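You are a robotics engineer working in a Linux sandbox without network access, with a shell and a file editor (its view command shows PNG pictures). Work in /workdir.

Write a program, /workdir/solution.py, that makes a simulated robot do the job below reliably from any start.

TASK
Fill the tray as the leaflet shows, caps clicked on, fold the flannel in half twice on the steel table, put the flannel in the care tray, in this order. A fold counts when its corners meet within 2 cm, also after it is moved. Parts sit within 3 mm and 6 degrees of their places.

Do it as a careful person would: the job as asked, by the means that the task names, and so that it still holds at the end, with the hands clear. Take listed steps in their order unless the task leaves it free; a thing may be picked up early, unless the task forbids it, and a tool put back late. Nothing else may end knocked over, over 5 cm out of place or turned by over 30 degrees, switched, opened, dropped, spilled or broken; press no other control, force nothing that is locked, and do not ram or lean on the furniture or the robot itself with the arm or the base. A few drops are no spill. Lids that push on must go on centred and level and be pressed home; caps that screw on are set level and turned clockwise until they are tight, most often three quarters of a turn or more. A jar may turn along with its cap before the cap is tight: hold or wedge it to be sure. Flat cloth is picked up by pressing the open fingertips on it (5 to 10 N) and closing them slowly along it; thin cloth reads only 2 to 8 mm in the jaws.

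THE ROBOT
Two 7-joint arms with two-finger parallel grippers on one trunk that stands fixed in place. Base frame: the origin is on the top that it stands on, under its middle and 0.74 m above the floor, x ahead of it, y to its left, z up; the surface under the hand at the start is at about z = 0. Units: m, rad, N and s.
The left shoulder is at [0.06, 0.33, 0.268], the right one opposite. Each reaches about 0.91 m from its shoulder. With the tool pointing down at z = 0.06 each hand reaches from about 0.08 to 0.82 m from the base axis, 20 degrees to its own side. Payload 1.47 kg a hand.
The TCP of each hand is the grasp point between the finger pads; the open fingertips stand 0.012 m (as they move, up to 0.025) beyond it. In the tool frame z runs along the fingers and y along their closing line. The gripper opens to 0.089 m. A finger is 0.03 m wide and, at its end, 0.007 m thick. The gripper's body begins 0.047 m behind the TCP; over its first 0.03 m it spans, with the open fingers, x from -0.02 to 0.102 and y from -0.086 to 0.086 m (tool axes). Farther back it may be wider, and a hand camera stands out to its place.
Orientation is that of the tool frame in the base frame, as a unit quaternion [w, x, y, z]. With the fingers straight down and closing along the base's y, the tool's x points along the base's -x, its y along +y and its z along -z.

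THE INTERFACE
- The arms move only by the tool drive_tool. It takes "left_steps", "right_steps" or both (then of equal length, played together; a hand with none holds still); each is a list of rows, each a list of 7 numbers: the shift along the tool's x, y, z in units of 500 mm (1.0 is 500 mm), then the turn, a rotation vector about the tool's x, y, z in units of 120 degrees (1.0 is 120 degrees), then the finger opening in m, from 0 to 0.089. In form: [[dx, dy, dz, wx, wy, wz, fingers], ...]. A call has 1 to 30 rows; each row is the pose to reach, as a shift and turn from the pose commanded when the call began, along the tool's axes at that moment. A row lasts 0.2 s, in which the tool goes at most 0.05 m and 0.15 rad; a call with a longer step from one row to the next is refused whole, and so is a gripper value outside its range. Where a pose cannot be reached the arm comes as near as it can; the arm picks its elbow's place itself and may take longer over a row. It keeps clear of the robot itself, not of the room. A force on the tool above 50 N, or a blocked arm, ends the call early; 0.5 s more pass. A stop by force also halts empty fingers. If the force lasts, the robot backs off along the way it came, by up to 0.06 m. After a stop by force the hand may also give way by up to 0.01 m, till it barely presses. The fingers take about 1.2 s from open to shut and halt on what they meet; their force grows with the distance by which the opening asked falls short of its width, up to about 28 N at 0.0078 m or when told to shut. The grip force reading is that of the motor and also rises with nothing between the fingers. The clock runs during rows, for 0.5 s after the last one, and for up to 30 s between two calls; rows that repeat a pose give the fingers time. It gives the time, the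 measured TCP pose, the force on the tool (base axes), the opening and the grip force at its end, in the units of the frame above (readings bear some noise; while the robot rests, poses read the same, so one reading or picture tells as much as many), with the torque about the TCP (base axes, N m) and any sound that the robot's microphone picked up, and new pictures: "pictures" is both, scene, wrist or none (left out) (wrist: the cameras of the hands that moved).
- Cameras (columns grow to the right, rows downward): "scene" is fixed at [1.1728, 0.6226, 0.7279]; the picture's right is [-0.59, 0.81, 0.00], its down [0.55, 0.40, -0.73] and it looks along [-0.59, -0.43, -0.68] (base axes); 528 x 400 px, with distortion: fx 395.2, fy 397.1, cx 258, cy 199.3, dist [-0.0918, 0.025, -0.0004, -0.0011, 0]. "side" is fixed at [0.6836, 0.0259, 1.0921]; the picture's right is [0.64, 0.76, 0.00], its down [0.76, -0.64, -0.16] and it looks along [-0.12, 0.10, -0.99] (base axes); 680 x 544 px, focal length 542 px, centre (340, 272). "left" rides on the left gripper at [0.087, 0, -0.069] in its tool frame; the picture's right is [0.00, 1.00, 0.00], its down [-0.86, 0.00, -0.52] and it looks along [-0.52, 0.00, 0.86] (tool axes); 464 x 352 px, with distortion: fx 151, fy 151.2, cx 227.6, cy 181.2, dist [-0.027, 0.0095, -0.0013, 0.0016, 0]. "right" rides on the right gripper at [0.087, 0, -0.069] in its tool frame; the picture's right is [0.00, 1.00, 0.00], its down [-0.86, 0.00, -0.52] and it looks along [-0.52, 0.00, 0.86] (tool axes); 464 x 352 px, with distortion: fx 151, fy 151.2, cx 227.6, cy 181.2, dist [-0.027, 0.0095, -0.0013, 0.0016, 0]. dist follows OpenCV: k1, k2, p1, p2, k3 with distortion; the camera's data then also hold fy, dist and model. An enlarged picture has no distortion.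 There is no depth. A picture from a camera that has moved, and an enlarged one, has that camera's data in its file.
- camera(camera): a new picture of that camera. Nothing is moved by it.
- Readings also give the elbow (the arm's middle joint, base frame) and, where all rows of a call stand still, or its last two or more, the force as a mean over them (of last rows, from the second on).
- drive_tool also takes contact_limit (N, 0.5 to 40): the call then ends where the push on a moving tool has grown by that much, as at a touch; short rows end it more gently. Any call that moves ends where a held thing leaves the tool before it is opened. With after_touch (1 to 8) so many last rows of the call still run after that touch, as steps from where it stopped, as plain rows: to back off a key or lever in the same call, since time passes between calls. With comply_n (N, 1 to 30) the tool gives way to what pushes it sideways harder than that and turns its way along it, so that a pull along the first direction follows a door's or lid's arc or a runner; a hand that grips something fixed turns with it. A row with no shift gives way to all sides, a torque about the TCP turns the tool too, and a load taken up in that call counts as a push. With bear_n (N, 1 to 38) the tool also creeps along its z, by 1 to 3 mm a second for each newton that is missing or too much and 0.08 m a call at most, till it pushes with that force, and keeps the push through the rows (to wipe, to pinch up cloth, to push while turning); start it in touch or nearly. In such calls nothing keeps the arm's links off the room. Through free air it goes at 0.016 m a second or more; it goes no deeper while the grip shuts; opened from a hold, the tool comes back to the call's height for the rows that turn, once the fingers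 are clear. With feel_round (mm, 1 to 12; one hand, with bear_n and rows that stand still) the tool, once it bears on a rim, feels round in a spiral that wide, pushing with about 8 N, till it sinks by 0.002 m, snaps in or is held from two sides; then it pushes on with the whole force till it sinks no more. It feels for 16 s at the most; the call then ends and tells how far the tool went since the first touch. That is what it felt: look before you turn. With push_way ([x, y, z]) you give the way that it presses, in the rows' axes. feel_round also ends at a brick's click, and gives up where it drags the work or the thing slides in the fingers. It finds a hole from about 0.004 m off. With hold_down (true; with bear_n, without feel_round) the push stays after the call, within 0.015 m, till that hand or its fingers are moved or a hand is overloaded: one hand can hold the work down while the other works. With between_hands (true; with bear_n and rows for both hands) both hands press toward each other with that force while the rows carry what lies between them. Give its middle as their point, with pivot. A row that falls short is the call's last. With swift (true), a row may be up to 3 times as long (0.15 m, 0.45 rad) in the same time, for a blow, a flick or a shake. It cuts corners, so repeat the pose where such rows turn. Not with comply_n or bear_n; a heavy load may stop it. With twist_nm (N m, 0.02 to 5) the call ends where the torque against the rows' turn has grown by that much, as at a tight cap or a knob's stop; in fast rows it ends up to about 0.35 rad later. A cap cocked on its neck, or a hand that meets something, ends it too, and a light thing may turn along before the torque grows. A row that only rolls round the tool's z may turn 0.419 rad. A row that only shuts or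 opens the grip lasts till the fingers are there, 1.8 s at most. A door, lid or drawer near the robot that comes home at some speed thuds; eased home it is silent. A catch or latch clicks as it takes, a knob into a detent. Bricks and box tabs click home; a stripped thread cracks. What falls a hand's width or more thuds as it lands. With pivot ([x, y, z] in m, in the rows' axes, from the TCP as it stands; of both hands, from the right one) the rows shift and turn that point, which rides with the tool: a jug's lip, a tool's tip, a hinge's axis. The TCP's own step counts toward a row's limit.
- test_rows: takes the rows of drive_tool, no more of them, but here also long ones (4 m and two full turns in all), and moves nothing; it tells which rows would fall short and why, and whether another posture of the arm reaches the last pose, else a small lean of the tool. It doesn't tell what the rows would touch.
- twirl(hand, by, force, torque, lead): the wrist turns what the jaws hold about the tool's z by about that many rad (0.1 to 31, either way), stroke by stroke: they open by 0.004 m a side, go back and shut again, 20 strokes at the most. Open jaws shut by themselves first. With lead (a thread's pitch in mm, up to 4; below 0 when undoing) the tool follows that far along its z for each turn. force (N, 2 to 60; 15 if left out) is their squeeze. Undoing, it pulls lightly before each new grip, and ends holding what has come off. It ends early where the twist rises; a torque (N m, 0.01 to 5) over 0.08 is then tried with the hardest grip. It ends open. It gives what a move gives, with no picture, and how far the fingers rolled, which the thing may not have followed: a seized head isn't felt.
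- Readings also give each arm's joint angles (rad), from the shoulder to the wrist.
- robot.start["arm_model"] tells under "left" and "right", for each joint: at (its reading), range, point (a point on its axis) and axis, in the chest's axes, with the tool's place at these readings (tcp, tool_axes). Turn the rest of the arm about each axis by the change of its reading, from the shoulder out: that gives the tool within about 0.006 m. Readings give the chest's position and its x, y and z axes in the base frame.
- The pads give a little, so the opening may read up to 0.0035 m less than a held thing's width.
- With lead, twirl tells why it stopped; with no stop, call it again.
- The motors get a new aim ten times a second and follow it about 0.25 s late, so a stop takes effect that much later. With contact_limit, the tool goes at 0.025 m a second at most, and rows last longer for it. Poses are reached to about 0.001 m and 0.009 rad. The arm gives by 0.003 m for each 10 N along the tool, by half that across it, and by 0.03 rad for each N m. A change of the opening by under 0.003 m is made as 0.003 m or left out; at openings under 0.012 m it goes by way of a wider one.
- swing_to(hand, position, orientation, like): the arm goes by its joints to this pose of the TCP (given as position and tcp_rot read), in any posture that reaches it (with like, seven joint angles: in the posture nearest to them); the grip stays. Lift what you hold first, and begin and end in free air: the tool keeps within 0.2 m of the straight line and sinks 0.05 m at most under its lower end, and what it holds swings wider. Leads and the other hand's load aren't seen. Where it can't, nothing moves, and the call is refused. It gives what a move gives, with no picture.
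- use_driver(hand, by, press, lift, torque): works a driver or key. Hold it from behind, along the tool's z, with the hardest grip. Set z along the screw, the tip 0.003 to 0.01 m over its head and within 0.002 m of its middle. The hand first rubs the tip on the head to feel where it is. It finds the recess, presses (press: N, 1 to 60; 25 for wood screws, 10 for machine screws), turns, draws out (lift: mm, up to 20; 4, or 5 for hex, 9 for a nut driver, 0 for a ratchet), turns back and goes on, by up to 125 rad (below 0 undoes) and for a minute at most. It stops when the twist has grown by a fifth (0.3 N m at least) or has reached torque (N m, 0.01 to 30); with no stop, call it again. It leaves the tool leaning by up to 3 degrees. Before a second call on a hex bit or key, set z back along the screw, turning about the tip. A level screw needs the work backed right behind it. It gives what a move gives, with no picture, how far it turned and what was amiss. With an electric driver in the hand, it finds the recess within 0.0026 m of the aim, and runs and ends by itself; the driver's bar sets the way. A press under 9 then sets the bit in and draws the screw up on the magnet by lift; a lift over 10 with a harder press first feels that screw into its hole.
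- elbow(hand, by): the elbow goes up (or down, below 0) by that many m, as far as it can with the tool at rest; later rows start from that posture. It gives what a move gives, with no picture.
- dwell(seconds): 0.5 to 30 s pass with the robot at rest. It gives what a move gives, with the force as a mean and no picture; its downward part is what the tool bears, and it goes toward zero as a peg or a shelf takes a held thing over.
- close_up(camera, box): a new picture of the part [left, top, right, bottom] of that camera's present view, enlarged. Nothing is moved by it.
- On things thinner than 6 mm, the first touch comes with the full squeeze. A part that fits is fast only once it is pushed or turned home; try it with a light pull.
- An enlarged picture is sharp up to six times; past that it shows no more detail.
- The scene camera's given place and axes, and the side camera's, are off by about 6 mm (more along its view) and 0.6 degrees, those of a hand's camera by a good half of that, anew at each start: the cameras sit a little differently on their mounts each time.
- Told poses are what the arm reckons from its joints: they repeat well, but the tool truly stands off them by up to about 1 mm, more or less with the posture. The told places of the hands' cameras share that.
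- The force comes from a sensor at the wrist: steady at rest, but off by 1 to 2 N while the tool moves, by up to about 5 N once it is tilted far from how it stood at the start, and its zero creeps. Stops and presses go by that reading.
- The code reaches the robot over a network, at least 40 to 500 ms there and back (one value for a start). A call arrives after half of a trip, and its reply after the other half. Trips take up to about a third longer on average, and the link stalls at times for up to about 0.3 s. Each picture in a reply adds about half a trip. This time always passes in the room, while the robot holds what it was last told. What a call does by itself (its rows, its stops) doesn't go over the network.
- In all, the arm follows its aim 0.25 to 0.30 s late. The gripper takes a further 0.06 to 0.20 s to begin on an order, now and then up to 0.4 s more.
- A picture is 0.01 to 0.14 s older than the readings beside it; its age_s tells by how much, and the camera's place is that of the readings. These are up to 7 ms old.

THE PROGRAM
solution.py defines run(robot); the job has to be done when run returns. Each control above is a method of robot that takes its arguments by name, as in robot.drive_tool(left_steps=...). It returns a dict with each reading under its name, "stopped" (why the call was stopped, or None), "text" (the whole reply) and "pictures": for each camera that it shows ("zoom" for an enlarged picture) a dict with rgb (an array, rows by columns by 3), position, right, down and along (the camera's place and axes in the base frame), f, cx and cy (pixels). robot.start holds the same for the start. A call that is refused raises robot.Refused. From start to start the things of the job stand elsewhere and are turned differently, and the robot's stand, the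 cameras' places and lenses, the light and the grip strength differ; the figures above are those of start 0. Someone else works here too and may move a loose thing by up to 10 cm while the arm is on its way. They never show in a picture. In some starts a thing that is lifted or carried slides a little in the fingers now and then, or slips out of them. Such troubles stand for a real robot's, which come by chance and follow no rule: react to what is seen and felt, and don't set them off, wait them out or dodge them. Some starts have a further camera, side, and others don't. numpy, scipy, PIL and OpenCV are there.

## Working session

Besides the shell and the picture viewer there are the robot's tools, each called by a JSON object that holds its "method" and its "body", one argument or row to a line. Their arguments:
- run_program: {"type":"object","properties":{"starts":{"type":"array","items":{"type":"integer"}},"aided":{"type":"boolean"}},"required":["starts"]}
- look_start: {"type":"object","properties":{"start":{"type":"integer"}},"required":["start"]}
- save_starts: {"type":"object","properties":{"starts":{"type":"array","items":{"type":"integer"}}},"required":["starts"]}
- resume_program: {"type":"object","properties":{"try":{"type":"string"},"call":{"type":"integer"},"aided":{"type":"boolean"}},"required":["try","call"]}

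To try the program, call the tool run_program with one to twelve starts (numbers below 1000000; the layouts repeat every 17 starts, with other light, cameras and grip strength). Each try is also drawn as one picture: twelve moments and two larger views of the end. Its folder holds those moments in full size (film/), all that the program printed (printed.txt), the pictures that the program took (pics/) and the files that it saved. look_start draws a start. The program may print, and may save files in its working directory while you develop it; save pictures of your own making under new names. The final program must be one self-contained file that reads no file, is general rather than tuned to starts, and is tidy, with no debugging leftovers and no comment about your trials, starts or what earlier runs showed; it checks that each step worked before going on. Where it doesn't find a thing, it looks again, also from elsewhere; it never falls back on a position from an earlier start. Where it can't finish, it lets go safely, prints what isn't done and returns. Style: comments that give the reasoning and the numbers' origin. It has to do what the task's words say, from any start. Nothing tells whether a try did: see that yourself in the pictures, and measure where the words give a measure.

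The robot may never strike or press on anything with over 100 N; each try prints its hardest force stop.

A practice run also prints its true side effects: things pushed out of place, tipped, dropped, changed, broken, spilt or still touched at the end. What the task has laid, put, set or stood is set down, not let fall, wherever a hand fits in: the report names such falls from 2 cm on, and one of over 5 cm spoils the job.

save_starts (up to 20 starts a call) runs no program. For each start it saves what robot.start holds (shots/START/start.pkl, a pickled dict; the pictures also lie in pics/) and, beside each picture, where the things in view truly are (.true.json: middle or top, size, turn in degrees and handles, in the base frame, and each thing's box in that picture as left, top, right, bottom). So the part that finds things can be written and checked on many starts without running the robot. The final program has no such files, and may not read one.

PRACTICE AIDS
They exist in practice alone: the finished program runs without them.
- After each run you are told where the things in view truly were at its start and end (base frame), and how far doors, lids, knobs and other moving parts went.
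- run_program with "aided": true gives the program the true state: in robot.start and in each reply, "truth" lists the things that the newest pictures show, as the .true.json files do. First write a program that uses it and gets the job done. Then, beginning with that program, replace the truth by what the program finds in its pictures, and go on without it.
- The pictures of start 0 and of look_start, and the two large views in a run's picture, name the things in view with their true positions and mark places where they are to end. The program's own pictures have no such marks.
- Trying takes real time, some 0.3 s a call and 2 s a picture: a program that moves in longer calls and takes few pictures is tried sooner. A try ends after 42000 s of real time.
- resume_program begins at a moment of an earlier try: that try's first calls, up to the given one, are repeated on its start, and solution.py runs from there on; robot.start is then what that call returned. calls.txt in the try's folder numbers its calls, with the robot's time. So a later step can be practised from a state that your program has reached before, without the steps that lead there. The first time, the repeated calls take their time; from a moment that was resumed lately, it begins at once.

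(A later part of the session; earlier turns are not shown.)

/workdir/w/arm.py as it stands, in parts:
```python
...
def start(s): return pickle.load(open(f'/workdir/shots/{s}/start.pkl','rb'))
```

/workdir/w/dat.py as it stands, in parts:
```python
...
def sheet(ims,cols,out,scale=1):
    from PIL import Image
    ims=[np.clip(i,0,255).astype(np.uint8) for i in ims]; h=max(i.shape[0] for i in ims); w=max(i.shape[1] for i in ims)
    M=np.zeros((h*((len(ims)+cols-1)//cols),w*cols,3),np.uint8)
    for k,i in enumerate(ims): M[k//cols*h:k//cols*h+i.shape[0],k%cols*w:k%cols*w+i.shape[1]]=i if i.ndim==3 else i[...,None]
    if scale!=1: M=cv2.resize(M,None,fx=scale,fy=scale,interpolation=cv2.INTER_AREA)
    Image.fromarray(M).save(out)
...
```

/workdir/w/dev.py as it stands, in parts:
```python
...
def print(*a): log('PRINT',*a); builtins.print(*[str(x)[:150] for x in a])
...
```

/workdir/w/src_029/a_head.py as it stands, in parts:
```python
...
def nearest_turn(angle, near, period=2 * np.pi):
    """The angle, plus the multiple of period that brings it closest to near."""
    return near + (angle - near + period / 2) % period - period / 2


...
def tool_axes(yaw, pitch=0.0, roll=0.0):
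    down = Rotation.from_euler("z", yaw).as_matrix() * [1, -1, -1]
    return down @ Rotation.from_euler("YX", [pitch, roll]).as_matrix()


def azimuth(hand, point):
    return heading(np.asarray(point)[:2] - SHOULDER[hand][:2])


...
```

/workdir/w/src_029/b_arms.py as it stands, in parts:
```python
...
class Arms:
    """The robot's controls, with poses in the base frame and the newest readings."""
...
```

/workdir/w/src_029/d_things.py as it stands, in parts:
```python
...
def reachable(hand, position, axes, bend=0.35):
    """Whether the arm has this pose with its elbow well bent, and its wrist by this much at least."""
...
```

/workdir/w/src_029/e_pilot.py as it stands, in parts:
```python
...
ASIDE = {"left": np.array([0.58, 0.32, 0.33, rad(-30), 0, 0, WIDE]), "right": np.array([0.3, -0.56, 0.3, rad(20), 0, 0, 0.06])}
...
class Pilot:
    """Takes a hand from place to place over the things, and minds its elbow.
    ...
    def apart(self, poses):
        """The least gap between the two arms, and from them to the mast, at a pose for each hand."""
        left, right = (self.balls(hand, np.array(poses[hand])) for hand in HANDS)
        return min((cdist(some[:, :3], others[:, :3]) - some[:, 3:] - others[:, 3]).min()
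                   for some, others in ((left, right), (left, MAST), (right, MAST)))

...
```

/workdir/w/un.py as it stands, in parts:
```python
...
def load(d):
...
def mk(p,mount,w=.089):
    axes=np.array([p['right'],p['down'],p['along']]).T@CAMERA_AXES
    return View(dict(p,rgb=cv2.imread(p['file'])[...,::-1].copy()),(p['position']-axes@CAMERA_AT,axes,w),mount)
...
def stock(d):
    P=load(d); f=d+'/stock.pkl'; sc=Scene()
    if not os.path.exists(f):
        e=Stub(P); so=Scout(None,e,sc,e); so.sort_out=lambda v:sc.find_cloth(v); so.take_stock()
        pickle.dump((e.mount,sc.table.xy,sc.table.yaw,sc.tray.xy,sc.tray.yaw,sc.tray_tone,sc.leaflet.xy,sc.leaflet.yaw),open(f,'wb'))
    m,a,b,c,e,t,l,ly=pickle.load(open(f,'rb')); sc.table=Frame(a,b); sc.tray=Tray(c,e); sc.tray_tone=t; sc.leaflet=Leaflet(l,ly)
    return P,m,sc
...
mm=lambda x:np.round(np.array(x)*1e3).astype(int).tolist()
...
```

{"method": "run_program", "body": {
  "starts": [896,897,898,899,900,901,902,903,904,905,906,907]
}}

```text
start 896: the program ran to its end; ended at 660 s after 338 calls; force stops 0; side effects: none; picture: runs/029_start896/film.png
truly, at the start (base frame, m): antiseptic spray bottle middle [0.662, 0.192, 0.042], turned -55.0 degrees; mouth drops bottle middle [0.783, 0.526, 0.036], turned 175.0 degrees; wound gel jar middle [0.746, 0.248, 0.026], turned 41.0 degrees; wound powder shaker middle [0.703, 0.496, 0.033], turned 51.0 degrees; swab tube middle [0.742, 0.44, 0.038], turned 66.0 degrees; orange cap middle [0.712, 0.401, 0.013], turned -41.0 degrees; blue cap middle [0.79, 0.328, 0.012], turned -38.0 degrees; white cap middle [0.649, 0.118, 0.008], turned -142.0 degrees; yellow cap middle [0.485, 0.128, 0.009], turned -78.0 degrees; red cap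 middle [0.575, 0.119, 0.01], turned -66.0 degrees; flannel middle [0.323, -0.04, 0.018], its own corners [[0.292, -0.132, 0.003], [0.296, -0.014, 0.003], [0.292, 0.108, 0.003], [0.432, -0.098, 0.003]], 37% lying open; steel table top [0.322, 0.244, 0.0], turned 45.0 degrees; care tray inside top [0.513, 0.336, 0.004], turned 45.0 degrees; leaflet middle [0.323, 0.49, 0.133], turned 41.0 degrees; care tray middle [0.532, 0.316, 0.017], turned 45.0 degrees
truly, at the end (base frame, m): antiseptic spray bottle middle [0.543, 0.173, 0.054], turned -56.0 degrees; mouth drops bottle middle [0.576, 0.206, 0.048], turned -154.0 degrees; wound gel jar middle [0.61, 0.24, 0.038], turned 73.0 degrees; wound powder shaker middle [0.646, 0.276, 0.045], turned 77.0 degrees; swab tube middle [0.679, 0.309, 0.05], turned 90.0 degrees; orange cap middle [0.543, 0.173, 0.091], turned -70.0 degrees; blue cap middle [0.576, 0.206, 0.08], turned -7.0 degrees; white cap middle [0.61, 0.24, 0.064], turned -102.0 degrees; yellow cap middle [0.646, 0.276, 0.077], turned -66.0 degrees; red cap middle [0.679, 0.309, 0.086], turned 19.0 degrees; flannel middle [0.515, 0.345, 0.017], its own corners [[0.511, 0.248, 0.013], [0.513, 0.246, 0.018], [0.512, 0.253, 0.03], [0.511, 0.247, 0.007]], 26% lying open; steel table top [0.322, 0.244, 0.0], turned 45.0 degrees; care tray inside top [0.514, 0.336, 0.004], turned 45.0 degrees; care tray middle [0.533, 0.317, 0.017], turned 45.0 degrees; leaflet middle [0.323, 0.49, 0.133], turned 41.0 degrees
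Setback with the orange cap: it is not as it was seen
Done: the tray is filled and the folded flannel lies in it.

start 897: the program ran to its end; ended at 773 s after 416 calls; force stops 0; side effects: none; picture: runs/029_start897/film.png
truly, at the start (base frame, m): antiseptic spray bottle middle [0.696, 0.526, 0.042], turned -22.0 degrees; mouth drops bottle middle [0.724, 0.464, 0.036], turned -36.0 degrees; wound gel jar middle [0.632, 0.393, 0.026], turned -178.0 degrees; wound powder shaker middle [0.739, 0.391, 0.033], turned 151.0 degrees; swab tube middle [0.708, 0.253, 0.038], turned -38.0 degrees; orange cap middle [0.664, 0.046, 0.013], turned 23.0 degrees; blue cap middle [0.749, 0.139, 0.012], turned -164.0 degrees; white cap middle [0.397, -0.198, 0.008], turned 26.0 degrees; yellow cap middle [0.451, -0.066, 0.009], turned 31.0 degrees; red cap middle [0.696, 0.08, 0.01], turned 135.0 degrees; flannel middle [0.253, -0.083, 0.017], its own corners [[0.167, -0.14, 0.003], [0.24, -0.061, 0.003], [0.328, 0.062, 0.003], [0.31, -0.202, 0.003]], 38% lying open; steel table top [0.322, 0.173, 0.0], turned 45.0 degrees; care tray inside top [0.517, 0.181, 0.004], turned -142.0 degrees; leaflet middle [0.376, 0.456, 0.133], turned 45.0 degrees; care tray middle [0.501, 0.203, 0.017], turned -142.0 degrees
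truly, at the end (base frame, m): antiseptic spray bottle middle [0.51, 0.347, 0.054], turned -20.0 degrees; mouth drops bottle middle [0.474, 0.319, 0.048], turned 5.0 degrees; wound gel jar middle [0.436, 0.289, 0.038], turned -17.0 degrees; wound powder shaker middle [0.394, 0.257, 0.045], turned 13.0 degrees; swab tube middle [0.358, 0.229, 0.05], turned 95.0 degrees; orange cap middle [0.51, 0.347, 0.091], turned 61.0 degrees; blue cap middle [0.474, 0.319, 0.08], turned -119.0 degrees; white cap middle [0.436, 0.289, 0.064], turned 92.0 degrees; yellow cap middle [0.394, 0.257, 0.077], turned 90.0 degrees; red cap middle [0.358, 0.229, 0.086], turned 143.0 degrees; flannel middle [0.53, 0.18, 0.018], its own corners [[0.522, 0.081, 0.014], [0.515, 0.089, 0.012], [0.513, 0.092, 0.007], [0.517, 0.08, 0.019]], 25% lying open; steel table top [0.322, 0.173, 0.0], turned 45.0 degrees; care tray inside top [0.518, 0.181, 0.004], turned -142.0 degrees; care tray middle [0.502, 0.203, 0.017], turned -142.0 degrees; leaflet middle [0.376, 0.456, 0.133], turned 45.0 degrees
Done: the tray is filled and the folded flannel lies in it.

start 898: the program ran to its end; ended at 912 s after 441 calls; force stops 0; side effects: none; picture: runs/029_start898/film.png
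truly, at the start (base frame, m): antiseptic spray bottle middle [0.763, 0.232, 0.042], turned -142.0 degrees; mouth drops bottle middle [0.751, 0.402, 0.036], turned -169.0 degrees; wound gel jar middle [0.733, 0.114, 0.026], turned 37.0 degrees; wound powder shaker middle [0.619, 0.419, 0.033], turned 72.0 degrees; swab tube middle [0.747, 0.283, 0.038], turned -162.0 degrees; orange cap middle [0.487, -0.034, 0.013], turned -100.0 degrees; blue cap middle [0.667, 0.07, 0.012], turned 34.0 degrees; white cap middle [0.347, 0.105, 0.008], turned 14.0 degrees; yellow cap middle [0.609, 0.009, 0.009], turned -143.0 degrees; red cap middle [0.524, 0.003, 0.01], turned -152.0 degrees; flannel middle [0.238, -0.061, 0.022], its own corners [[0.196, -0.137, 0.003], [0.226, -0.039, 0.003], [0.211, 0.078, 0.012], [0.309, -0.162, 0.016]], 24% lying open; steel table top [0.322, 0.173, 0.0], turned 45.0 degrees; care tray inside top [0.513, 0.265, 0.004], turned 45.0 degrees; leaflet middle [0.333, 0.478, 0.133], turned 37.0 degrees; care tray middle [0.532, 0.246, 0.017], turned 45.0 degrees
truly, at the end (base frame, m): antiseptic spray bottle middle [0.545, 0.102, 0.054], turned -127.0 degrees; mouth drops bottle middle [0.577, 0.135, 0.048], turned -136.0 degrees; wound gel jar middle [0.609, 0.17, 0.038], turned 80.0 degrees; wound powder shaker middle [0.646, 0.207, 0.045], turned 91.0 degrees; swab tube middle [0.679, 0.239, 0.05], turned -105.0 degrees; orange cap middle [0.545, 0.102, 0.091], turned -40.0 degrees; blue cap middle [0.577, 0.135, 0.08], turned 91.0 degrees; white cap middle [0.609, 0.17, 0.064], turned 71.0 degrees; yellow cap middle [0.646, 0.207, 0.077], turned -77.0 degrees; red cap middle [0.679, 0.239, 0.086], turned -56.0 degrees; flannel middle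 [0.508, 0.276, 0.018], its own corners [[0.509, 0.179, 0.007], [0.513, 0.18, 0.019], [0.509, 0.177, 0.024], [0.511, 0.183, 0.034]], 25% lying open; steel table top [0.322, 0.173, 0.0], turned 45.0 degrees; care tray inside top [0.513, 0.265, 0.004], turned 45.0 degrees; care tray middle [0.533, 0.245, 0.017], turned 45.0 degrees; leaflet middle [0.333, 0.478, 0.133], turned 37.0 degrees
Setback with the white bottle: it is not as it was seen
Done: the tray is filled and the folded flannel lies in it.

start 899: the program ran to its end; ended at 557 s after 294 calls; force stops 0; side effects: none; picture: runs/029_start899/film.png
truly, at the start (base frame, m): antiseptic spray bottle middle [0.691, 0.483, 0.042], turned -80.0 degrees; mouth drops bottle middle [0.48, 0.486, 0.036], turned 65.0 degrees; wound gel jar middle [0.743, 0.545, 0.026], turned -175.0 degrees; wound powder shaker middle [0.602, 0.493, 0.033], turned -94.0 degrees; swab tube middle [0.662, 0.353, 0.038], turned 160.0 degrees; orange cap middle [0.757, 0.33, 0.013], turned 4.0 degrees; blue cap middle [0.691, 0.191, 0.012], turned -132.0 degrees; white cap middle [0.548, 0.018, 0.008], turned -9.0 degrees; yellow cap middle [0.608, 0.07, 0.009], turned 92.0 degrees; red cap middle [0.649, 0.128, 0.01], turned -67.0 degrees; flannel middle [0.243, -0.001, 0.017], its own corners [[0.22, -0.106, 0.003], [0.211, 0.021, 0.003], [0.193, 0.143, 0.003], [0.383, -0.012, 0.003]], 40% lying open; steel table top [0.322, 0.244, 0.0], turned 45.0 degrees; care tray inside top [0.436, 0.267, 0.004], turned 52.0 degrees; leaflet middle [0.3, 0.528, 0.133], turned 52.0 degrees; care tray middle [0.458, 0.25, 0.017], turned 52.0 degrees
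truly, at the end (base frame, m): antiseptic spray bottle middle [0.485, 0.109, 0.054], turned -51.0 degrees; mouth drops bottle middle [0.513, 0.145, 0.048], turned -148.0 degrees; wound gel jar middle [0.543, 0.183, 0.038], turned -161.0 degrees; wound powder shaker middle [0.575, 0.223, 0.045], turned -81.0 degrees; swab tube middle [0.604, 0.26, 0.05], turned -164.0 degrees; orange cap middle [0.485, 0.109, 0.091], turned 36.0 degrees; blue cap middle [0.514, 0.145, 0.08], turned -62.0 degrees; white cap middle [0.543, 0.183, 0.064], turned 46.0 degrees; yellow cap middle [0.575, 0.223, 0.077], turned 151.0 degrees; red cap middle [0.604, 0.26, 0.086], turned -5.0 degrees; flannel middle [0.433, 0.283, 0.017], its own corners [[0.451, 0.184, 0.012], [0.449, 0.184, 0.018], [0.457, 0.195, 0.027], [0.437, 0.191, 0.007]], 26% lying open; steel table top [0.322, 0.244, 0.0], turned 45.0 degrees; care tray inside top [0.436, 0.267, 0.004], turned 52.0 degrees; care tray middle [0.458, 0.25, 0.017], turned 52.0 degrees; leaflet middle [0.3, 0.528, 0.133], turned 52.0 degrees
Done: the tray is filled and the folded flannel lies in it.

start 900: the program ran to its end; ended at 583 s after 333 calls; force stops 0; side effects: none; picture: runs/029_start900/film.png
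truly, at the start (base frame, m): antiseptic spray bottle middle [0.721, 0.366, 0.042], turned -121.0 degrees; mouth drops bottle middle [0.773, 0.294, 0.036], turned -117.0 degrees; wound gel jar middle [0.685, 0.143, 0.026], turned 144.0 degrees; wound powder shaker middle [0.64, 0.511, 0.033], turned 120.0 degrees; swab tube middle [0.69, 0.576, 0.038], turned -86.0 degrees; orange cap middle [0.747, 0.204, 0.013], turned 143.0 degrees; blue cap middle [0.423, 0.01, 0.012], turned 85.0 degrees; white cap middle [0.537, 0.044, 0.008], turned 65.0 degrees; yellow cap middle [0.421, 0.079, 0.009], turned -43.0 degrees; red cap middle [0.465, 0.141, 0.01], turned 43.0 degrees; flannel middle [0.265, 0.037, 0.021], its own corners [[0.212, -0.037, 0.003], [0.254, 0.058, 0.003], [0.26, 0.18, 0.004], [0.274, -0.032, 0.011]], 24% lying open; steel table top [0.322, 0.244, 0.0], turned 45.0 degrees; care tray inside top [0.513, 0.336, 0.004], turned 45.0 degrees; leaflet middle [0.325, 0.533, 0.133], turned 56.0 degrees; care tray middle [0.532, 0.316, 0.017], turned 45.0 degrees
truly, at the end (base frame, m): antiseptic spray bottle middle [0.543, 0.173, 0.054], turned 17.0 degrees; mouth drops bottle middle [0.576, 0.206, 0.048], turned -73.0 degrees; wound gel jar middle [0.608, 0.24, 0.038], turned 176.0 degrees; wound powder shaker middle [0.645, 0.277, 0.045], turned 126.0 degrees; swab tube middle [0.679, 0.309, 0.05], turned -76.0 degrees; orange cap middle [0.543, 0.173, 0.091], turned -166.0 degrees; blue cap middle [0.576, 0.206, 0.08], turned 157.0 degrees; white cap middle [0.608, 0.24, 0.064], turned 116.0 degrees; yellow cap middle [0.645, 0.277, 0.077], turned 16.0 degrees; red cap middle [0.679, 0.309, 0.086], turned 45.0 degrees; flannel middle [0.512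, 0.347, 0.017], its own corners [[0.509, 0.25, 0.02], [0.523, 0.253, 0.033], [0.51, 0.247, 0.007], [0.505, 0.246, 0.013]], 25% lying open; steel table top [0.322, 0.244, 0.0], turned 45.0 degrees; care tray inside top [0.513, 0.336, 0.004], turned 45.0 degrees; care tray middle [0.532, 0.316, 0.017], turned 45.0 degrees; leaflet middle [0.325, 0.533, 0.133], turned 56.0 degrees
Setback with the orange cap: it is not as it was seen
Done: the tray is filled and the folded flannel lies in it.

start 901: the program ran to its end; ended at 698 s after 355 calls; force stops 0; side effects: none; picture: runs/029_start901/film.png
truly, at the start (base frame, m): antiseptic spray bottle middle [0.823, 0.283, 0.042], turned -81.0 degrees; mouth drops bottle middle [0.614, 0.524, 0.036], turned 22.0 degrees; wound gel jar middle [0.712, 0.596, 0.026], turned 56.0 degrees; wound powder shaker middle [0.801, 0.412, 0.033], turned 138.0 degrees; swab tube middle [0.739, 0.352, 0.038], turned -35.0 degrees; orange cap middle [0.695, 0.179, 0.013], turned 151.0 degrees; blue cap middle [0.52, -0.024, 0.012], turned 20.0 degrees; white cap middle [0.414, 0.072, 0.008], turned 113.0 degrees; yellow cap middle [0.357, -0.141, 0.009], turned 44.0 degrees; red cap middle [0.757, 0.267, 0.01], turned -94.0 degrees; flannel middle [0.245, 0.031, 0.021], its own corners [[0.175, -0.036, 0.003], [0.222, 0.057, 0.003], [0.247, 0.084, 0.058], [0.322, -0.071, 0.003]], 30% lying open; steel table top [0.322, 0.244, 0.0], turned 45.0 degrees; care tray inside top [0.513, 0.336, 0.004], turned 45.0 degrees; leaflet middle [0.311, 0.556, 0.133], turned 45.0 degrees; care tray middle [0.532, 0.316, 0.017], turned 45.0 degrees
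truly, at the end (base frame, m): antiseptic spray bottle middle [0.544, 0.173, 0.054], turned -57.0 degrees; mouth drops bottle middle [0.576, 0.206, 0.048], turned 40.0 degrees; wound gel jar middle [0.61, 0.239, 0.038], turned -77.0 degrees; wound powder shaker middle [0.646, 0.277, 0.045], turned 150.0 degrees; swab tube middle [0.68, 0.309, 0.05], turned 8.0 degrees; orange cap middle [0.544, 0.173, 0.091], turned -175.0 degrees; blue cap middle [0.576, 0.206, 0.08], turned 89.0 degrees; white cap middle [0.61, 0.239, 0.064], turned 154.0 degrees; yellow cap middle [0.646, 0.277, 0.077], turned 127.0 degrees; red cap middle [0.68, 0.309, 0.086], turned -55.0 degrees; flannel middle [0.515, 0.346, 0.017], its own corners [[0.517, 0.248, 0.014], [0.522, 0.248, 0.019], [0.521, 0.248, 0.026], [0.515, 0.249, 0.008]], 25% lying open; steel table top [0.322, 0.244, 0.0], turned 45.0 degrees; care tray inside top [0.514, 0.337, 0.004], turned 45.0 degrees; care tray middle [0.534, 0.317, 0.017], turned 45.0 degrees; leaflet middle [0.311, 0.556, 0.133], turned 45.0 degrees
Setback with the blue bottle: it is not as it was seen
Done: the tray is filled and the folded flannel lies in it.

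start 902: the program ran to its end; ended at 669 s after 386 calls; force stops 0; side effects: none; picture: runs/029_start902/film.png
truly, at the start (base frame, m): antiseptic spray bottle middle [0.781, 0.289, 0.042], turned 151.0 degrees; mouth drops bottle middle [0.684, 0.411, 0.036], turned -120.0 degrees; wound gel jar middle [0.746, 0.341, 0.026], turned 117.0 degrees; wound powder shaker middle [0.662, 0.643, 0.033], turned -53.0 degrees; swab tube middle [0.639, 0.468, 0.038], turned 72.0 degrees; orange cap middle [0.399, -0.066, 0.013], turned -65.0 degrees; blue cap middle [0.396, 0.066, 0.012], turned 29.0 degrees; white cap middle [0.475, 0.062, 0.008], turned 84.0 degrees; yellow cap middle [0.574, 0.066, 0.009], turned -115.0 degrees; red cap middle [0.61, 0.138, 0.01], turned -94.0 degrees; flannel middle [0.28, -0.085, 0.019], its own corners [[0.206, -0.148, 0.003], [0.281, -0.054, 0.003], [0.328, 0.054, 0.021], [0.343, -0.192, 0.003]], 35% lying open; steel table top [0.322, 0.244, 0.0], turned 45.0 degrees; care tray inside top [0.534, 0.291, 0.004], turned -142.0 degrees; leaflet middle [0.321, 0.545, 0.133], turned 45.0 degrees; care tray middle [0.517, 0.313, 0.017], turned -142.0 degrees
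truly, at the end (base frame, m): antiseptic spray bottle middle [0.527, 0.456, 0.054], turned 86.0 degrees; mouth drops bottle middle [0.49, 0.428, 0.048], turned -106.0 degrees; wound gel jar middle [0.452, 0.399, 0.038], turned 156.0 degrees; wound powder shaker middle [0.411, 0.367, 0.045], turned 44.0 degrees; swab tube middle [0.374, 0.339, 0.05], turned 90.0 degrees; orange cap middle [0.527, 0.456, 0.091], turned -50.0 degrees; blue cap middle [0.49, 0.428, 0.08], turned 29.0 degrees; white cap middle [0.452, 0.399, 0.064], turned 126.0 degrees; yellow cap middle [0.411, 0.367, 0.077], turned -71.0 degrees; red cap middle [0.374, 0.339, 0.086], turned -53.0 degrees; flannel middle [0.548, 0.287, 0.018], its own corners [[0.533, 0.191, 0.013], [0.527, 0.19, 0.021], [0.54, 0.193, 0.03], [0.523, 0.206, 0.007]], 26% lying open; steel table top [0.322, 0.244, 0.0], turned 45.0 degrees; care tray inside top [0.534, 0.291, 0.004], turned -143.0 degrees; care tray middle [0.518, 0.313, 0.017], turned -143.0 degrees; leaflet middle [0.321, 0.545, 0.133], turned 45.0 degrees
Setback with the orange cap: its bottle is not under it
Done: the tray is filled and the folded flannel lies in it.

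start 903: the program ran to its end; ended at 576 s after 294 calls; force stops 0; side effects: none; picture: runs/029_start903/film.png
truly, at the start (base frame, m): antiseptic spray bottle middle [0.715, 0.514, 0.042], turned 46.0 degrees; mouth drops bottle middle [0.543, 0.5, 0.036], turned 46.0 degrees; wound gel jar middle [0.57, 0.446, 0.026], turned 104.0 degrees; wound powder shaker middle [0.834, 0.405, 0.033], turned 36.0 degrees; swab tube middle [0.625, 0.37, 0.038], turned 36.0 degrees; orange cap middle [0.676, 0.386, 0.013], turned 70.0 degrees; blue cap middle [0.726, 0.344, 0.012], turned -106.0 degrees; white cap middle [0.639, 0.123, 0.008], turned 57.0 degrees; yellow cap middle [0.578, 0.025, 0.009], turned 6.0 degrees; red cap middle [0.716, 0.232, 0.01], turned -109.0 degrees; flannel middle [0.32, -0.075, 0.019], its own corners [[0.244, -0.137, 0.003], [0.302, -0.046, 0.003], [0.379, 0.071, 0.032], [0.381, -0.187, 0.003]], 38% lying open; steel table top [0.322, 0.244, 0.0], turned 45.0 degrees; care tray inside top [0.448, 0.21, 0.004], turned 144.0 degrees; leaflet middle [0.369, 0.562, 0.133], turned 46.0 degrees; care tray middle [0.464, 0.232, 0.017], turned 144.0 degrees
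truly, at the end (base frame, m): antiseptic spray bottle middle [0.605, 0.263, 0.054], turned 6.0 degrees; mouth drops bottle middle [0.568, 0.291, 0.048], turned 33.0 degrees; wound gel jar middle [0.53, 0.32, 0.038], turned 119.0 degrees; wound powder shaker middle [0.488, 0.35, 0.045], turned -3.0 degrees; swab tube middle [0.451, 0.378, 0.05], turned 99.0 degrees; orange cap middle [0.605, 0.263, 0.091], turned 72.0 degrees; blue cap middle [0.568, 0.291, 0.08], turned -127.0 degrees; white cap middle [0.53, 0.32, 0.064], turned 60.0 degrees; yellow cap middle [0.488, 0.35, 0.077], turned 23.0 degrees; red cap middle [0.451, 0.378, 0.086], turned -118.0 degrees; flannel middle [0.457, 0.22, 0.017], its own corners [[0.475, 0.127, 0.012], [0.465, 0.121, 0.015], [0.474, 0.131, 0.025], [0.466, 0.122, 0.007]], 26% lying open; steel table top [0.322, 0.244, 0.0], turned 45.0 degrees; care tray inside top [0.449, 0.21, 0.004], turned 143.0 degrees; care tray middle [0.465, 0.232, 0.017], turned 143.0 degrees
Done: the tray is filled and the folded flannel lies in it.

start 904: the program ran to its end; ended at 578 s after 321 calls; force stops 0; side effects: none; picture: runs/029_start904/film.png
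truly, at the start (base frame, m): antiseptic spray bottle middle [0.777, 0.538, 0.042], turned 136.0 degrees; mouth drops bottle middle [0.68, 0.198, 0.036], turned -47.0 degrees; wound gel jar middle [0.798, 0.446, 0.026], turned 117.0 degrees; wound powder shaker middle [0.591, 0.531, 0.033], turned 11.0 degrees; swab tube middle [0.713, 0.44, 0.038], turned -55.0 degrees; orange cap middle [0.413, 0.036, 0.013], turned -50.0 degrees; blue cap middle [0.492, 0.111, 0.012], turned -95.0 degrees; white cap middle [0.32, 0.167, 0.008], turned -136.0 degrees; yellow cap middle [0.531, 0.018, 0.009], turned -37.0 degrees; red cap middle [0.58, 0.041, 0.01], turned -87.0 degrees; flannel middle [0.258, 0.002, 0.02], its own corners [[0.194, -0.067, 0.003], [0.243, 0.028, 0.003], [0.295, 0.145, 0.003], [0.33, -0.096, 0.003]], 35% lying open; steel table top [0.322, 0.244, 0.0], turned 45.0 degrees; care tray inside top [0.513, 0.336, 0.004], turned 45.0 degrees; leaflet middle [0.297, 0.515, 0.133], turned 57.0 degrees; care tray middle [0.532, 0.316, 0.017], turned 45.0 degrees
truly, at the end (base frame, m): antiseptic spray bottle middle [0.544, 0.173, 0.054], turned 146.0 degrees; mouth drops bottle middle [0.576, 0.206, 0.048], turned -3.0 degrees; wound gel jar middle [0.61, 0.24, 0.038], turned 125.0 degrees; wound powder shaker middle [0.646, 0.277, 0.045], turned 9.0 degrees; swab tube middle [0.679, 0.309, 0.05], turned -33.0 degrees; orange cap middle [0.544, 0.173, 0.091], turned -21.0 degrees; blue cap middle [0.576, 0.206, 0.08], turned -117.0 degrees; white cap middle [0.61, 0.24, 0.064], turned -134.0 degrees; yellow cap middle [0.646, 0.277, 0.077], turned -34.0 degrees; red cap middle [0.679, 0.309, 0.086], turned -95.0 degrees; flannel middle [0.514,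 0.351, 0.017], its own corners [[0.519, 0.256, 0.01], [0.512, 0.249, 0.018], [0.521, 0.256, 0.027], [0.508, 0.26, 0.007]], 25% lying open; steel table top [0.322, 0.244, 0.0], turned 45.0 degrees; care tray inside top [0.513, 0.336, 0.004], turned 45.0 degrees; care tray middle [0.533, 0.316, 0.017], turned 45.0 degrees; leaflet middle [0.297, 0.515, 0.133], turned 57.0 degrees
Setback with the blue bottle: it is not as it was seen
Done: the tray is filled and the folded flannel lies in it.

start 905: the program ran to its end; ended at 1076 s after 533 calls; force stops 0; side effects: none; picture: runs/029_start905/film.png
truly, at the start (base frame, m): antiseptic spray bottle middle [0.654, 0.381, 0.042], turned -170.0 degrees; mouth drops bottle middle [0.612, 0.446, 0.036], turned 174.0 degrees; wound gel jar middle [0.701, 0.441, 0.026], turned -107.0 degrees; wound powder shaker middle [0.617, 0.532, 0.033], turned 58.0 degrees; swab tube middle [0.578, 0.479, 0.038], turned -44.0 degrees; orange cap middle [0.796, 0.34, 0.013], turned -163.0 degrees; blue cap middle [0.714, 0.309, 0.012], turned -176.0 degrees; white cap middle [0.485, 0.049, 0.008], turned 106.0 degrees; yellow cap middle [0.423, -0.033, 0.009], turned -14.0 degrees; red cap middle [0.72, 0.103, 0.01], turned 123.0 degrees; flannel middle [0.285, -0.106, 0.022], its own corners [[0.239, -0.182, 0.003], [0.277, -0.087, 0.002], [0.265, 0.036, 0.011], [0.352, -0.206, 0.016]], 24% lying open; steel table top [0.322, 0.173, 0.0], turned 45.0 degrees; care tray inside top [0.513, 0.265, 0.004], turned 45.0 degrees; leaflet middle [0.365, 0.489, 0.133], turned 47.0 degrees; care tray middle [0.532, 0.246, 0.017], turned 45.0 degrees
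truly, at the end (base frame, m): antiseptic spray bottle middle [0.545, 0.102, 0.054], turned -80.0 degrees; mouth drops bottle middle [0.577, 0.134, 0.048], turned -132.0 degrees; wound gel jar middle [0.612, 0.168, 0.038], turned -102.0 degrees; wound powder shaker middle [0.648, 0.205, 0.045], turned 65.0 degrees; swab tube middle [0.68, 0.238, 0.05], turned -21.0 degrees; orange cap middle [0.545, 0.102, 0.091], turned -133.0 degrees; blue cap middle [0.577, 0.134, 0.08], turned -150.0 degrees; white cap middle [0.612, 0.168, 0.064], turned 108.0 degrees; yellow cap middle [0.648, 0.205, 0.077], turned -23.0 degrees; red cap middle [0.68, 0.238, 0.086], turned 175.0 degrees; flannel middle [0.516, 0.272, 0.017], its own corners [[0.504, 0.174, 0.02], [0.508, 0.177, 0.013], [0.501, 0.184, 0.007], [0.52, 0.178, 0.036]], 26% lying open; steel table top [0.322, 0.173, 0.0], turned 45.0 degrees; care tray inside top [0.515, 0.264, 0.004], turned 45.0 degrees; care tray middle [0.534, 0.245, 0.017], turned 45.0 degrees; leaflet middle [0.365, 0.489, 0.133], turned 47.0 degrees
Done: the tray is filled and the folded flannel lies in it.

start 906: the program ran to its end; ended at 372 s after 186 calls; force stops 0; side effects: none; picture: runs/029_start906/film.png
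truly, at the start (base frame, m): antiseptic spray bottle middle [0.703, 0.221, 0.042], turned -20.0 degrees; mouth drops bottle middle [0.761, 0.439, 0.036], turned 118.0 degrees; wound gel jar middle [0.733, 0.564, 0.026], turned -92.0 degrees; wound powder shaker middle [0.65, 0.479, 0.033], turned -52.0 degrees; swab tube middle [0.777, 0.341, 0.038], turned 111.0 degrees; orange cap middle [0.388, 0.077, 0.013], turned -143.0 degrees; blue cap middle [0.415, -0.09, 0.012], turned -15.0 degrees; white cap middle [0.466, 0.065, 0.008], turned 90.0 degrees; yellow cap middle [0.594, 0.133, 0.009], turned 27.0 degrees; red cap middle [0.539, 0.101, 0.01], turned -61.0 degrees; flannel middle [0.241, 0.012, 0.021], its own corners [[0.2, -0.064, 0.003], [0.23, 0.034, 0.003], [0.219, 0.155, 0.013], [0.316, -0.086, 0.011]], 25% lying open; steel table top [0.322, 0.244, 0.0], turned 45.0 degrees; care tray inside top [0.486, 0.281, 0.004], turned 135.0 degrees; leaflet middle [0.306, 0.561, 0.133], turned 39.0 degrees; care tray middle [0.505, 0.3, 0.017], turned 135.0 degrees
truly, at the end (base frame, m): antiseptic spray bottle middle [0.648, 0.311, 0.054], turned -13.0 degrees; mouth drops bottle middle [0.247, -0.188, 0.013], turned -61.0 degrees; wound gel jar middle [0.583, 0.376, 0.038], turned -137.0 degrees; wound powder shaker middle [0.546, 0.413, 0.045], turned -81.0 degrees; swab tube middle [0.514, 0.446, 0.05], turned 124.0 degrees; orange cap middle [0.388, 0.077, 0.013], turned -143.0 degrees; blue cap middle [0.415, -0.09, 0.012], turned -15.0 degrees; white cap middle [0.466, 0.065, 0.008], turned 90.0 degrees; yellow cap middle [0.594, 0.133, 0.009], turned 27.0 degrees; red cap middle [0.539, 0.101, 0.01], turned -61.0 degrees; flannel middle [0.241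, 0.012, 0.021], its own corners [[0.2, -0.064, 0.003], [0.23, 0.034, 0.003], [0.219, 0.155, 0.013], [0.316, -0.086, 0.011]], 25% lying open; steel table top [0.322, 0.244, 0.0], turned 45.0 degrees; care tray inside top [0.486, 0.281, 0.004], turned 135.0 degrees
Setback with the white bottle: it is not as it was seen
Setback with the blue bottle: stopped in row 9 (left hand): the held thing left the tool; the commanded pose is now the measured one
Setback with the blue bottle: the arm does not get there
Setback with the blue bottle: the arm does not get there
Setback with the blue bottle: the arm does not get there
Setback with the blue bottle: the arm does not get there
Stopped: the blue bottle could not be placed.  Not done: placing the blue bottle, placing the orange cap, placing the blue cap, placing the white cap, placing the yellow cap, placing the red cap, folding and stowing the flannel.

start 907: the program ran to its end; ended at 728 s after 385 calls; force stops 0; side effects: none; picture: runs/029_start907/film.png
truly, at the start (base frame, m): antiseptic spray bottle middle [0.764, 0.228, 0.042], turned -13.0 degrees; mouth drops bottle middle [0.722, 0.327, 0.036], turned -16.0 degrees; wound gel jar middle [0.769, 0.447, 0.026], turned -83.0 degrees; wound powder shaker middle [0.594, 0.497, 0.033], turned -15.0 degrees; swab tube middle [0.609, 0.418, 0.038], turned -113.0 degrees; orange cap middle [0.73, 0.12, 0.013], turned -28.0 degrees; blue cap middle [0.44, -0.147, 0.012], turned 11.0 degrees; white cap middle [0.441, -0.06, 0.008], turned 113.0 degrees; yellow cap middle [0.473, 0.029, 0.009], turned -112.0 degrees; red cap middle [0.62, 0.063, 0.01], turned 145.0 degrees; flannel middle [0.274, -0.024, 0.017], its own corners [[0.236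, -0.119, 0.003], [0.245, -0.015, 0.003], [0.244, 0.138, 0.003], [0.397, -0.085, 0.003]], 38% lying open; steel table top [0.322, 0.173, 0.0], turned 45.0 degrees; care tray inside top [0.513, 0.265, 0.004], turned 45.0 degrees; leaflet middle [0.34, 0.494, 0.133], turned 41.0 degrees; care tray middle [0.532, 0.246, 0.017], turned 45.0 degrees
truly, at the end (base frame, m): antiseptic spray bottle middle [0.544, 0.102, 0.054], turned -34.0 degrees; mouth drops bottle middle [0.576, 0.135, 0.048], turned 34.0 degrees; wound gel jar middle [0.61, 0.169, 0.038], turned -69.0 degrees; wound powder shaker middle [0.647, 0.206, 0.045], turned -19.0 degrees; swab tube middle [0.679, 0.238, 0.05], turned -84.0 degrees; orange cap middle [0.544, 0.102, 0.091], turned 19.0 degrees; blue cap middle [0.576, 0.135, 0.08], turned 97.0 degrees; white cap middle [0.61, 0.169, 0.064], turned 152.0 degrees; yellow cap middle [0.647, 0.206, 0.077], turned -132.0 degrees; red cap middle [0.679, 0.238, 0.086], turned -153.0 degrees; flannel middle [0.512, 0.277, 0.016], its own corners [[0.514, 0.179, 0.019], [0.515, 0.175, 0.013], [0.51, 0.178, 0.007], [0.515, 0.182, 0.025]], 26% lying open; steel table top [0.322, 0.173, 0.0], turned 45.0 degrees; care tray inside top [0.513, 0.265, 0.004], turned 45.0 degrees; care tray middle [0.533, 0.245, 0.017], turned 45.0 degrees; leaflet middle [0.34, 0.494, 0.133], turned 41.0 degrees
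Setback with the red cap: it is not as it was seen
Done: the tray is filled and the folded flannel lies in it.
```

```bash
cd /workdir; cat > /tmp/sp.py <<'E'
import numpy as np
from scipy.spatial.distance import cdist
K={896:[[0.511, 0.248, 0.013], [0.513, 0.246, 0.018], [0.512, 0.253, 0.03], [0.511, 0.247, 0.007]],
897:[[0.522, 0.081, 0.014], [0.515, 0.089, 0.012], [0.513, 0.092, 0.007], [0.517, 0.08, 0.019]],
898:[[0.509, 0.179, 0.007], [0.513, 0.18, 0.019], [0.509, 0.177, 0.024], [0.511, 0.183, 0.034]],
899:[[0.451, 0.184, 0.012], [0.449, 0.184, 0.018], [0.457, 0.195, 0.027], [0.437, 0.191, 0.007]],
900:[[0.509, 0.25, 0.02], [0.523, 0.253, 0.033], [0.51, 0.247, 0.007], [0.505, 0.246, 0.013]],
901:[[0.517, 0.248, 0.014], [0.522, 0.248, 0.019], [0.521, 0.248, 0.026], [0.515, 0.249, 0.008]],
902:[[0.533, 0.191, 0.013], [0.527, 0.19, 0.021], [0.54, 0.193, 0.03], [0.523, 0.206, 0.007]],
903:[[0.475, 0.127, 0.012], [0.465, 0.121, 0.015], [0.474, 0.131, 0.025], [0.466, 0.122, 0.007]],
904:[[0.519, 0.256, 0.01], [0.512, 0.249, 0.018], [0.521, 0.256, 0.027], [0.508, 0.26, 0.007]],
905:[[0.504, 0.174, 0.02], [0.508, 0.177, 0.013], [0.501, 0.184, 0.007], [0.52, 0.178, 0.036]],
907:[[0.514, 0.179, 0.019], [0.515, 0.175, 0.013], [0.51, 0.178, 0.007], [0.515, 0.182, 0.025]]}
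for s,k in K.items(): k=np.array(k); print(s,round(cdist(k[:,:2],k[:,:2]).max()*1e3,1))
E
python3 /tmp/sp.py; ls runs/029_start906; tail -60 runs/029_start906/calls.txt | cut -c1-200; cat w/un.py
```

```text
896 7.1
897 14.2
898 6.3
899 20.4
900 19.3
901 7.1
902 21.4
903 13.5
904 13.6
905 19.9
907 7.0
calls.txt
film
film.png
pics
printed.txt
solution.py
127 251.8 s close_up
128 253.4 s drive_tool
129 254.4 s drive_tool
130 258.3 s drive_tool
131 259.8 s drive_tool
132 261.1 s drive_tool
133 262.7 s drive_tool
134 263.1 s close_up
135 265.6 s drive_tool
136 266.0 s close_up
137 268.8 s drive_tool
138 269.1 s close_up
139 271.5 s drive_tool
140 271.9 s close_up
141 275.1 s drive_tool
142 275.4 s close_up
143 285.2 s drive_tool
144 285.6 s close_up
145 290.1 s drive_tool
146 290.5 s close_up
147 292.9 s drive_tool
148 295.0 s drive_tool
149 295.3 s close_up
150 302.9 s drive_tool
151 304.7 s drive_tool
152 305.1 s close_up
153 308.8 s drive_tool
154 310.6 s drive_tool
155 312.1 s drive_tool
156 313.9 s drive_tool
157 316.0 s swing_to
158 319.5 s drive_tool
159 319.8 s close_up
160 322.2 s drive_tool
161 322.6 s close_up
162 325.0 s drive_tool
163 325.4 s close_up
164 337.6 s drive_tool
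165 338.0 s close_up
166 341.8 s drive_tool
167 342.2 s close_up
168 344.6 s drive_tool
169 346.6 s drive_tool
170 347.0 s close_up
171 348.7 s drive_tool
172 349.7 s drive_tool
173 350.1 s close_up
174 351.8 s drive_tool
175 352.9 s drive_tool
176 353.3 s close_up
177 354.9 s drive_tool
178 356.0 s drive_tool
179 356.4 s close_up
180 358.0 s drive_tool
181 359.1 s drive_tool
182 359.4 s close_up
183 361.1 s drive_tool
184 368.2 s drive_tool
185 370.3 s drive_tool
186 371.6 s drive_tool
"offline reading of an unaided try's pictures"
import sys,json,glob,re,cv2,numpy as np,pickle,os
sys.path.insert(0,'/workdir/w')
from dat import lib,sheet
G=lib(); globals().update({k:v for k,v in G.items() if not k.startswith('__')})
def load(d):
    P=[]
    for f in sorted(glob.glob(d+'/pics/*.json')):
        n,k=os.path.basename(f)[:-5].split('_')
        if int(n)==0 or k not in('left','zoom'): continue
        j=json.load(open(f)); j={a:(np.array(b) if isinstance(b,list) else b) for a,b in j.items()}; j['file']=f[:-5]+'.png'; j['n']=int(n); j['kind']=k; P.append(j)
    T=[float(l.split()[1]) for l in open(d+'/calls.txt') if l.split()[-1] in('camera','close_up')]; C=[int(l.split()[0]) for l in open(d+'/calls.txt') if l.split()[-1] in('camera','close_up')]
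    for p,t,c in zip(P,T,C): p['t']=t; p['call']=c
    return P
def mk(p,mount,w=.089):
    axes=np.array([p['right'],p['down'],p['along']]).T@CAMERA_AXES
    return View(dict(p,rgb=cv2.imread(p['file'])[...,::-1].copy()),(p['position']-axes@CAMERA_AT,axes,w),mount)
class Stub:
    def __init__(s,P): s.P=list(P); s.mount=np.zeros(6)
    def nx(s,*a): return mk(s.P.pop(0),s.mount)
    whole=enlarged=close=nx
    def travel(s,*a,**k): pass
def stock(d):
    P=load(d); f=d+'/stock.pkl'; sc=Scene()
    if not os.path.exists(f):
        e=Stub(P); so=Scout(None,e,sc,e); so.sort_out=lambda v:sc.find_cloth(v); so.take_stock()
        pickle.dump((e.mount,sc.table.xy,sc.table.yaw,sc.tray.xy,sc.tray.yaw,sc.tray_tone,sc.leaflet.xy,sc.leaflet.yaw),open(f,'wb'))
    m,a,b,c,e,t,l,ly=pickle.load(open(f,'rb')); sc.table=Frame(a,b); sc.tray=Tray(c,e); sc.tray_tone=t; sc.leaflet=Leaflet(l,ly)
    return P,m,sc
def aim(v):
    r=v.frame@np.r_[(v.size/2-v.centre)/v.focal,1]; return (v.eye-r*v.eye[2]/r[2])[:2]
mm=lambda x:np.round(np.array(x)*1e3).astype(int).tolist()
def top(v,sc,c,r=.22,px=.0016,z=.008):
    s=span(r,px); g=sc.table.to_base(at_height(grid(s,s).reshape(len(s),-1,2)+c,z)); im=v.sample(v.rgb,g); return np.ascontiguousarray(np.rot90(im))
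def looks(d):
    P,m,sc=stock(d); out=[]
    for p in P:
        if p['kind']!='zoom' or p['t']<200: continue
        v=mk(p,m); z=v.tool[0][2]; pitch=np.degrees(np.arccos(-v.tool[1][2,2]))
        if abs(pitch-15)>1.5 or not(abs(z-.31)<.005 or abs(z-.22)<.005): continue
        two=abs(z-.22)<.005; xy=aim(v); cloth,light=v.cloth(sc.tray_tone),v.hsv[2]; ing=sc.ground(v.eye[:2])
        if ing: cloth=cloth*(light>.42*np.average(light,weights=cloth+1e-9))
        try: sh=Shape(v,cloth,v.eye[:2],.014 if two else .006)
        except Trouble: continue
        out.append((p,v,sh,two,ing))
    return sc,out
if __name__=='__main__':
    d=glob.glob(f'/workdir/runs/{sys.argv[1]}_start{sys.argv[2]}')[0]; sc,L=looks(d); ims=[]; y=sc.table.yaw
    a,b=(int(x) for x in sys.argv[3:5]) if len(sys.argv)>3 else (0,99)
    for k,(p,v,sh,two,ing) in list(enumerate(L))[a:b]:
        f=[n for n in range(3) if sh.is_folded(n,y)]
        print(k,p['call'],round(p['t']),'tray' if ing else 'two' if two else '','area %.2f'%(sh.area/.09),'sides',mm(sh.sides(y)),'blunt',mm(cdist(sh.corners(y),sh.points).min(1)),'folded',f,'mis',two and not ing and mm(sh.mismatch(y,STACK_Z)))
        im=top(v,sc,sc.table.to_own(sh.middle),*((.12,.00087) if two else (.22,.0016))).astype(np.uint8); cv2.putText(im,f'{k} t{p["t"]:.0f}',(3,14),0,.5,(255,255,0),1); ims.append(im)
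    sheet(ims,7,'/tmp/a.png')
```

View /workdir/runs/029_start906/film.png

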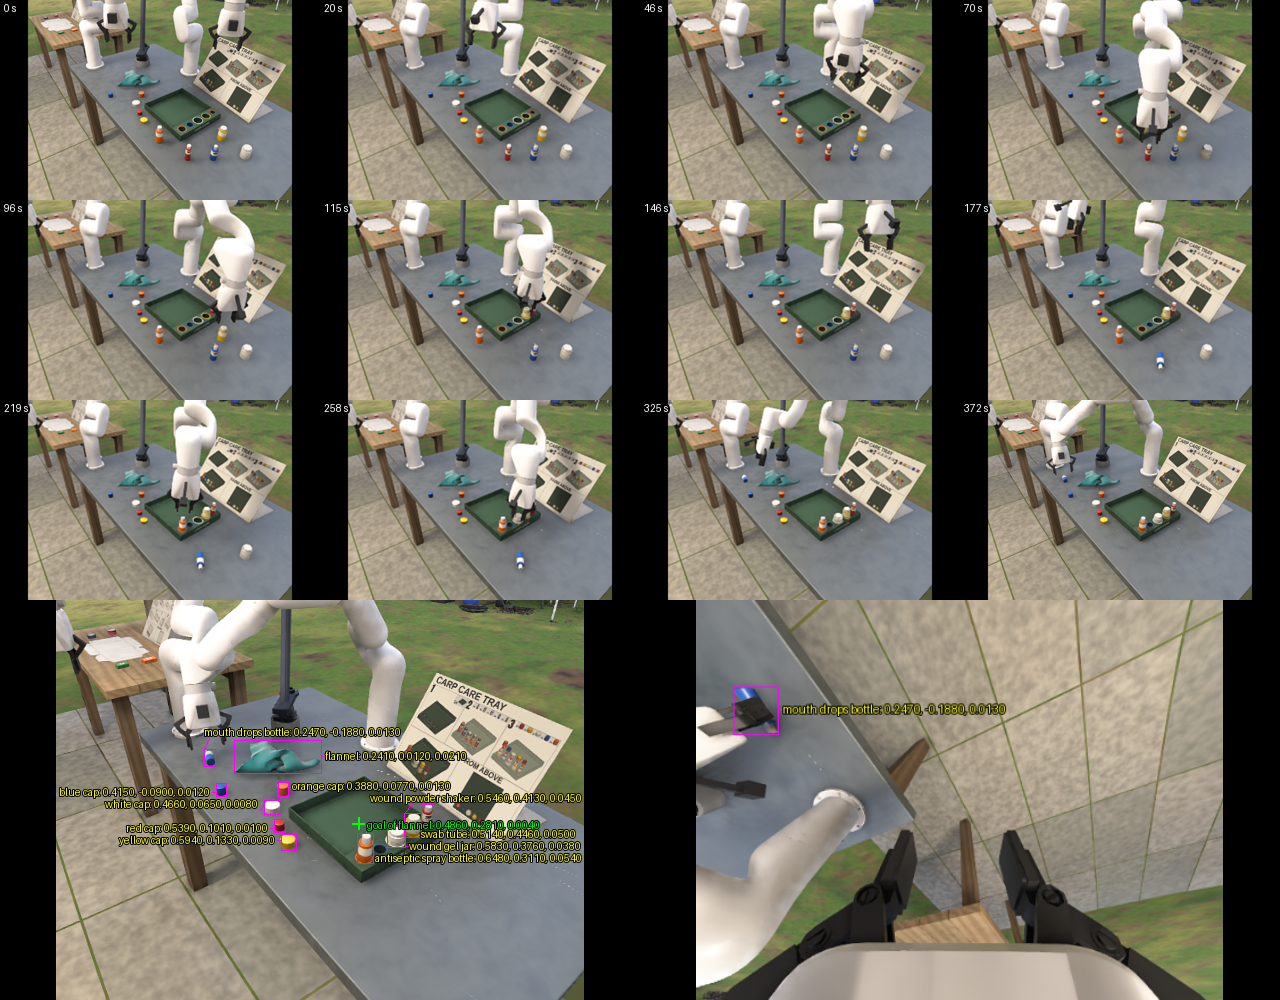

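```bash
cd /workdir/w; cat > u906.py <<'E'
from un import *
d='/workdir/runs/029_start906'; P,m,sc=stock(d)
class Rob:
    class Refused(Exception): pass
r=Rob(); r.start=pickle.load(open(sorted(glob.glob('/workdir/shots/*/start.pkl'))[0],'rb')); arms=Arms(r); pi=Pilot(arms,sc)
for p in P:
    if p['call']<134: continue
    v=mk(p,m); pos,ax,_=v.tool; yaw=np.arctan2(ax[0,1],-ax[1,1]); yaw=nearest_turn(yaw,azimuth('left',pos)); pit,ro,_=Rotation.from_matrix(tool_axes(yaw).T@ax).as_euler('YXZ')
    print(p['call'],round(p['t']),mm(pos),np.degrees([yaw,pit,ro,yaw-azimuth('left',pos)]).round(),'apart',mm(pi.apart({**ASIDE,'left':[*pos,yaw,pit,ro,.05]})),reachable('left',pos,ax))
sheet([cv2.resize(cv2.imread(p['file'])[...,::-1],(464,352)) for p in P if p['call'] in(144,146,149,152,159,170,173,176,182)],3,'/tmp/a.png')
E
python3 u906.py; cat ../runs/029_start906/printed.txt | head -0; ls ../runs/029_start906/film
```

```text
134 263 [581, 377, 156] [-25.  10.   0. -30.] apart 210 True
136 266 [491, 286, 155] [-6. 18.  0. -0.] apart 210 True
138 269 [686, 309, 155] [-2. 18. -0.  0.] apart 210 True
140 272 [814, 389, 155] [ 4. 18.  0. -0.] apart 210 True
142 275 [675, 448, 156] [11. 18. -0.  0.] apart 210 True
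144 286 [781, 389, 82] [ 1. 15. -0. -4.] apart 210 True
146 290 [780, 388, 30] [ 1. 15.  0. -4.] apart 210 True
149 295 [779, 388, 166] [ 1. 15.  0. -4.] apart 210 True
152 305 [256, -183, 49] [-150.   15.    0.  -81.] apart 88 True
159 320 [147, -114, 154] [-79.  18.   0.   0.] apart 92 True
161 323 [259, -216, 156] [-70.  18.   0.  -0.] apart 79 True
163 325 [275, -66, 155] [-61.  18.   0.   0.] apart 194 True
165 338 [246, -191, 82] [-150.  -15.   -0.  -79.] apart 37 True
167 342 [246, -190, 30] [-150.  -15.    0.  -80.] apart 42 True
170 347 [246, -190, 166] [-151.  -15.    0.  -80.] apart 38 True
173 350 [245, -190, 171] [-151.  -15.    0.  -80.] apart 39 True
176 353 [245, -190, 171] [-151.  -15.    0.  -80.] apart 39 True
179 356 [245, -190, 171] [-151.  -15.    0.  -80.] apart 39 True
182 359 [245, -190, 171] [-151.  -15.    0.  -80.] apart 39 True
00_0s.png
01_20s.png
02_46s.png
03_70s.png
04_96s.png
05_115s.png
06_146s.png
07_177s.png
08_219s.png
09_258s.png
10_325s.png
11_372s.png
```

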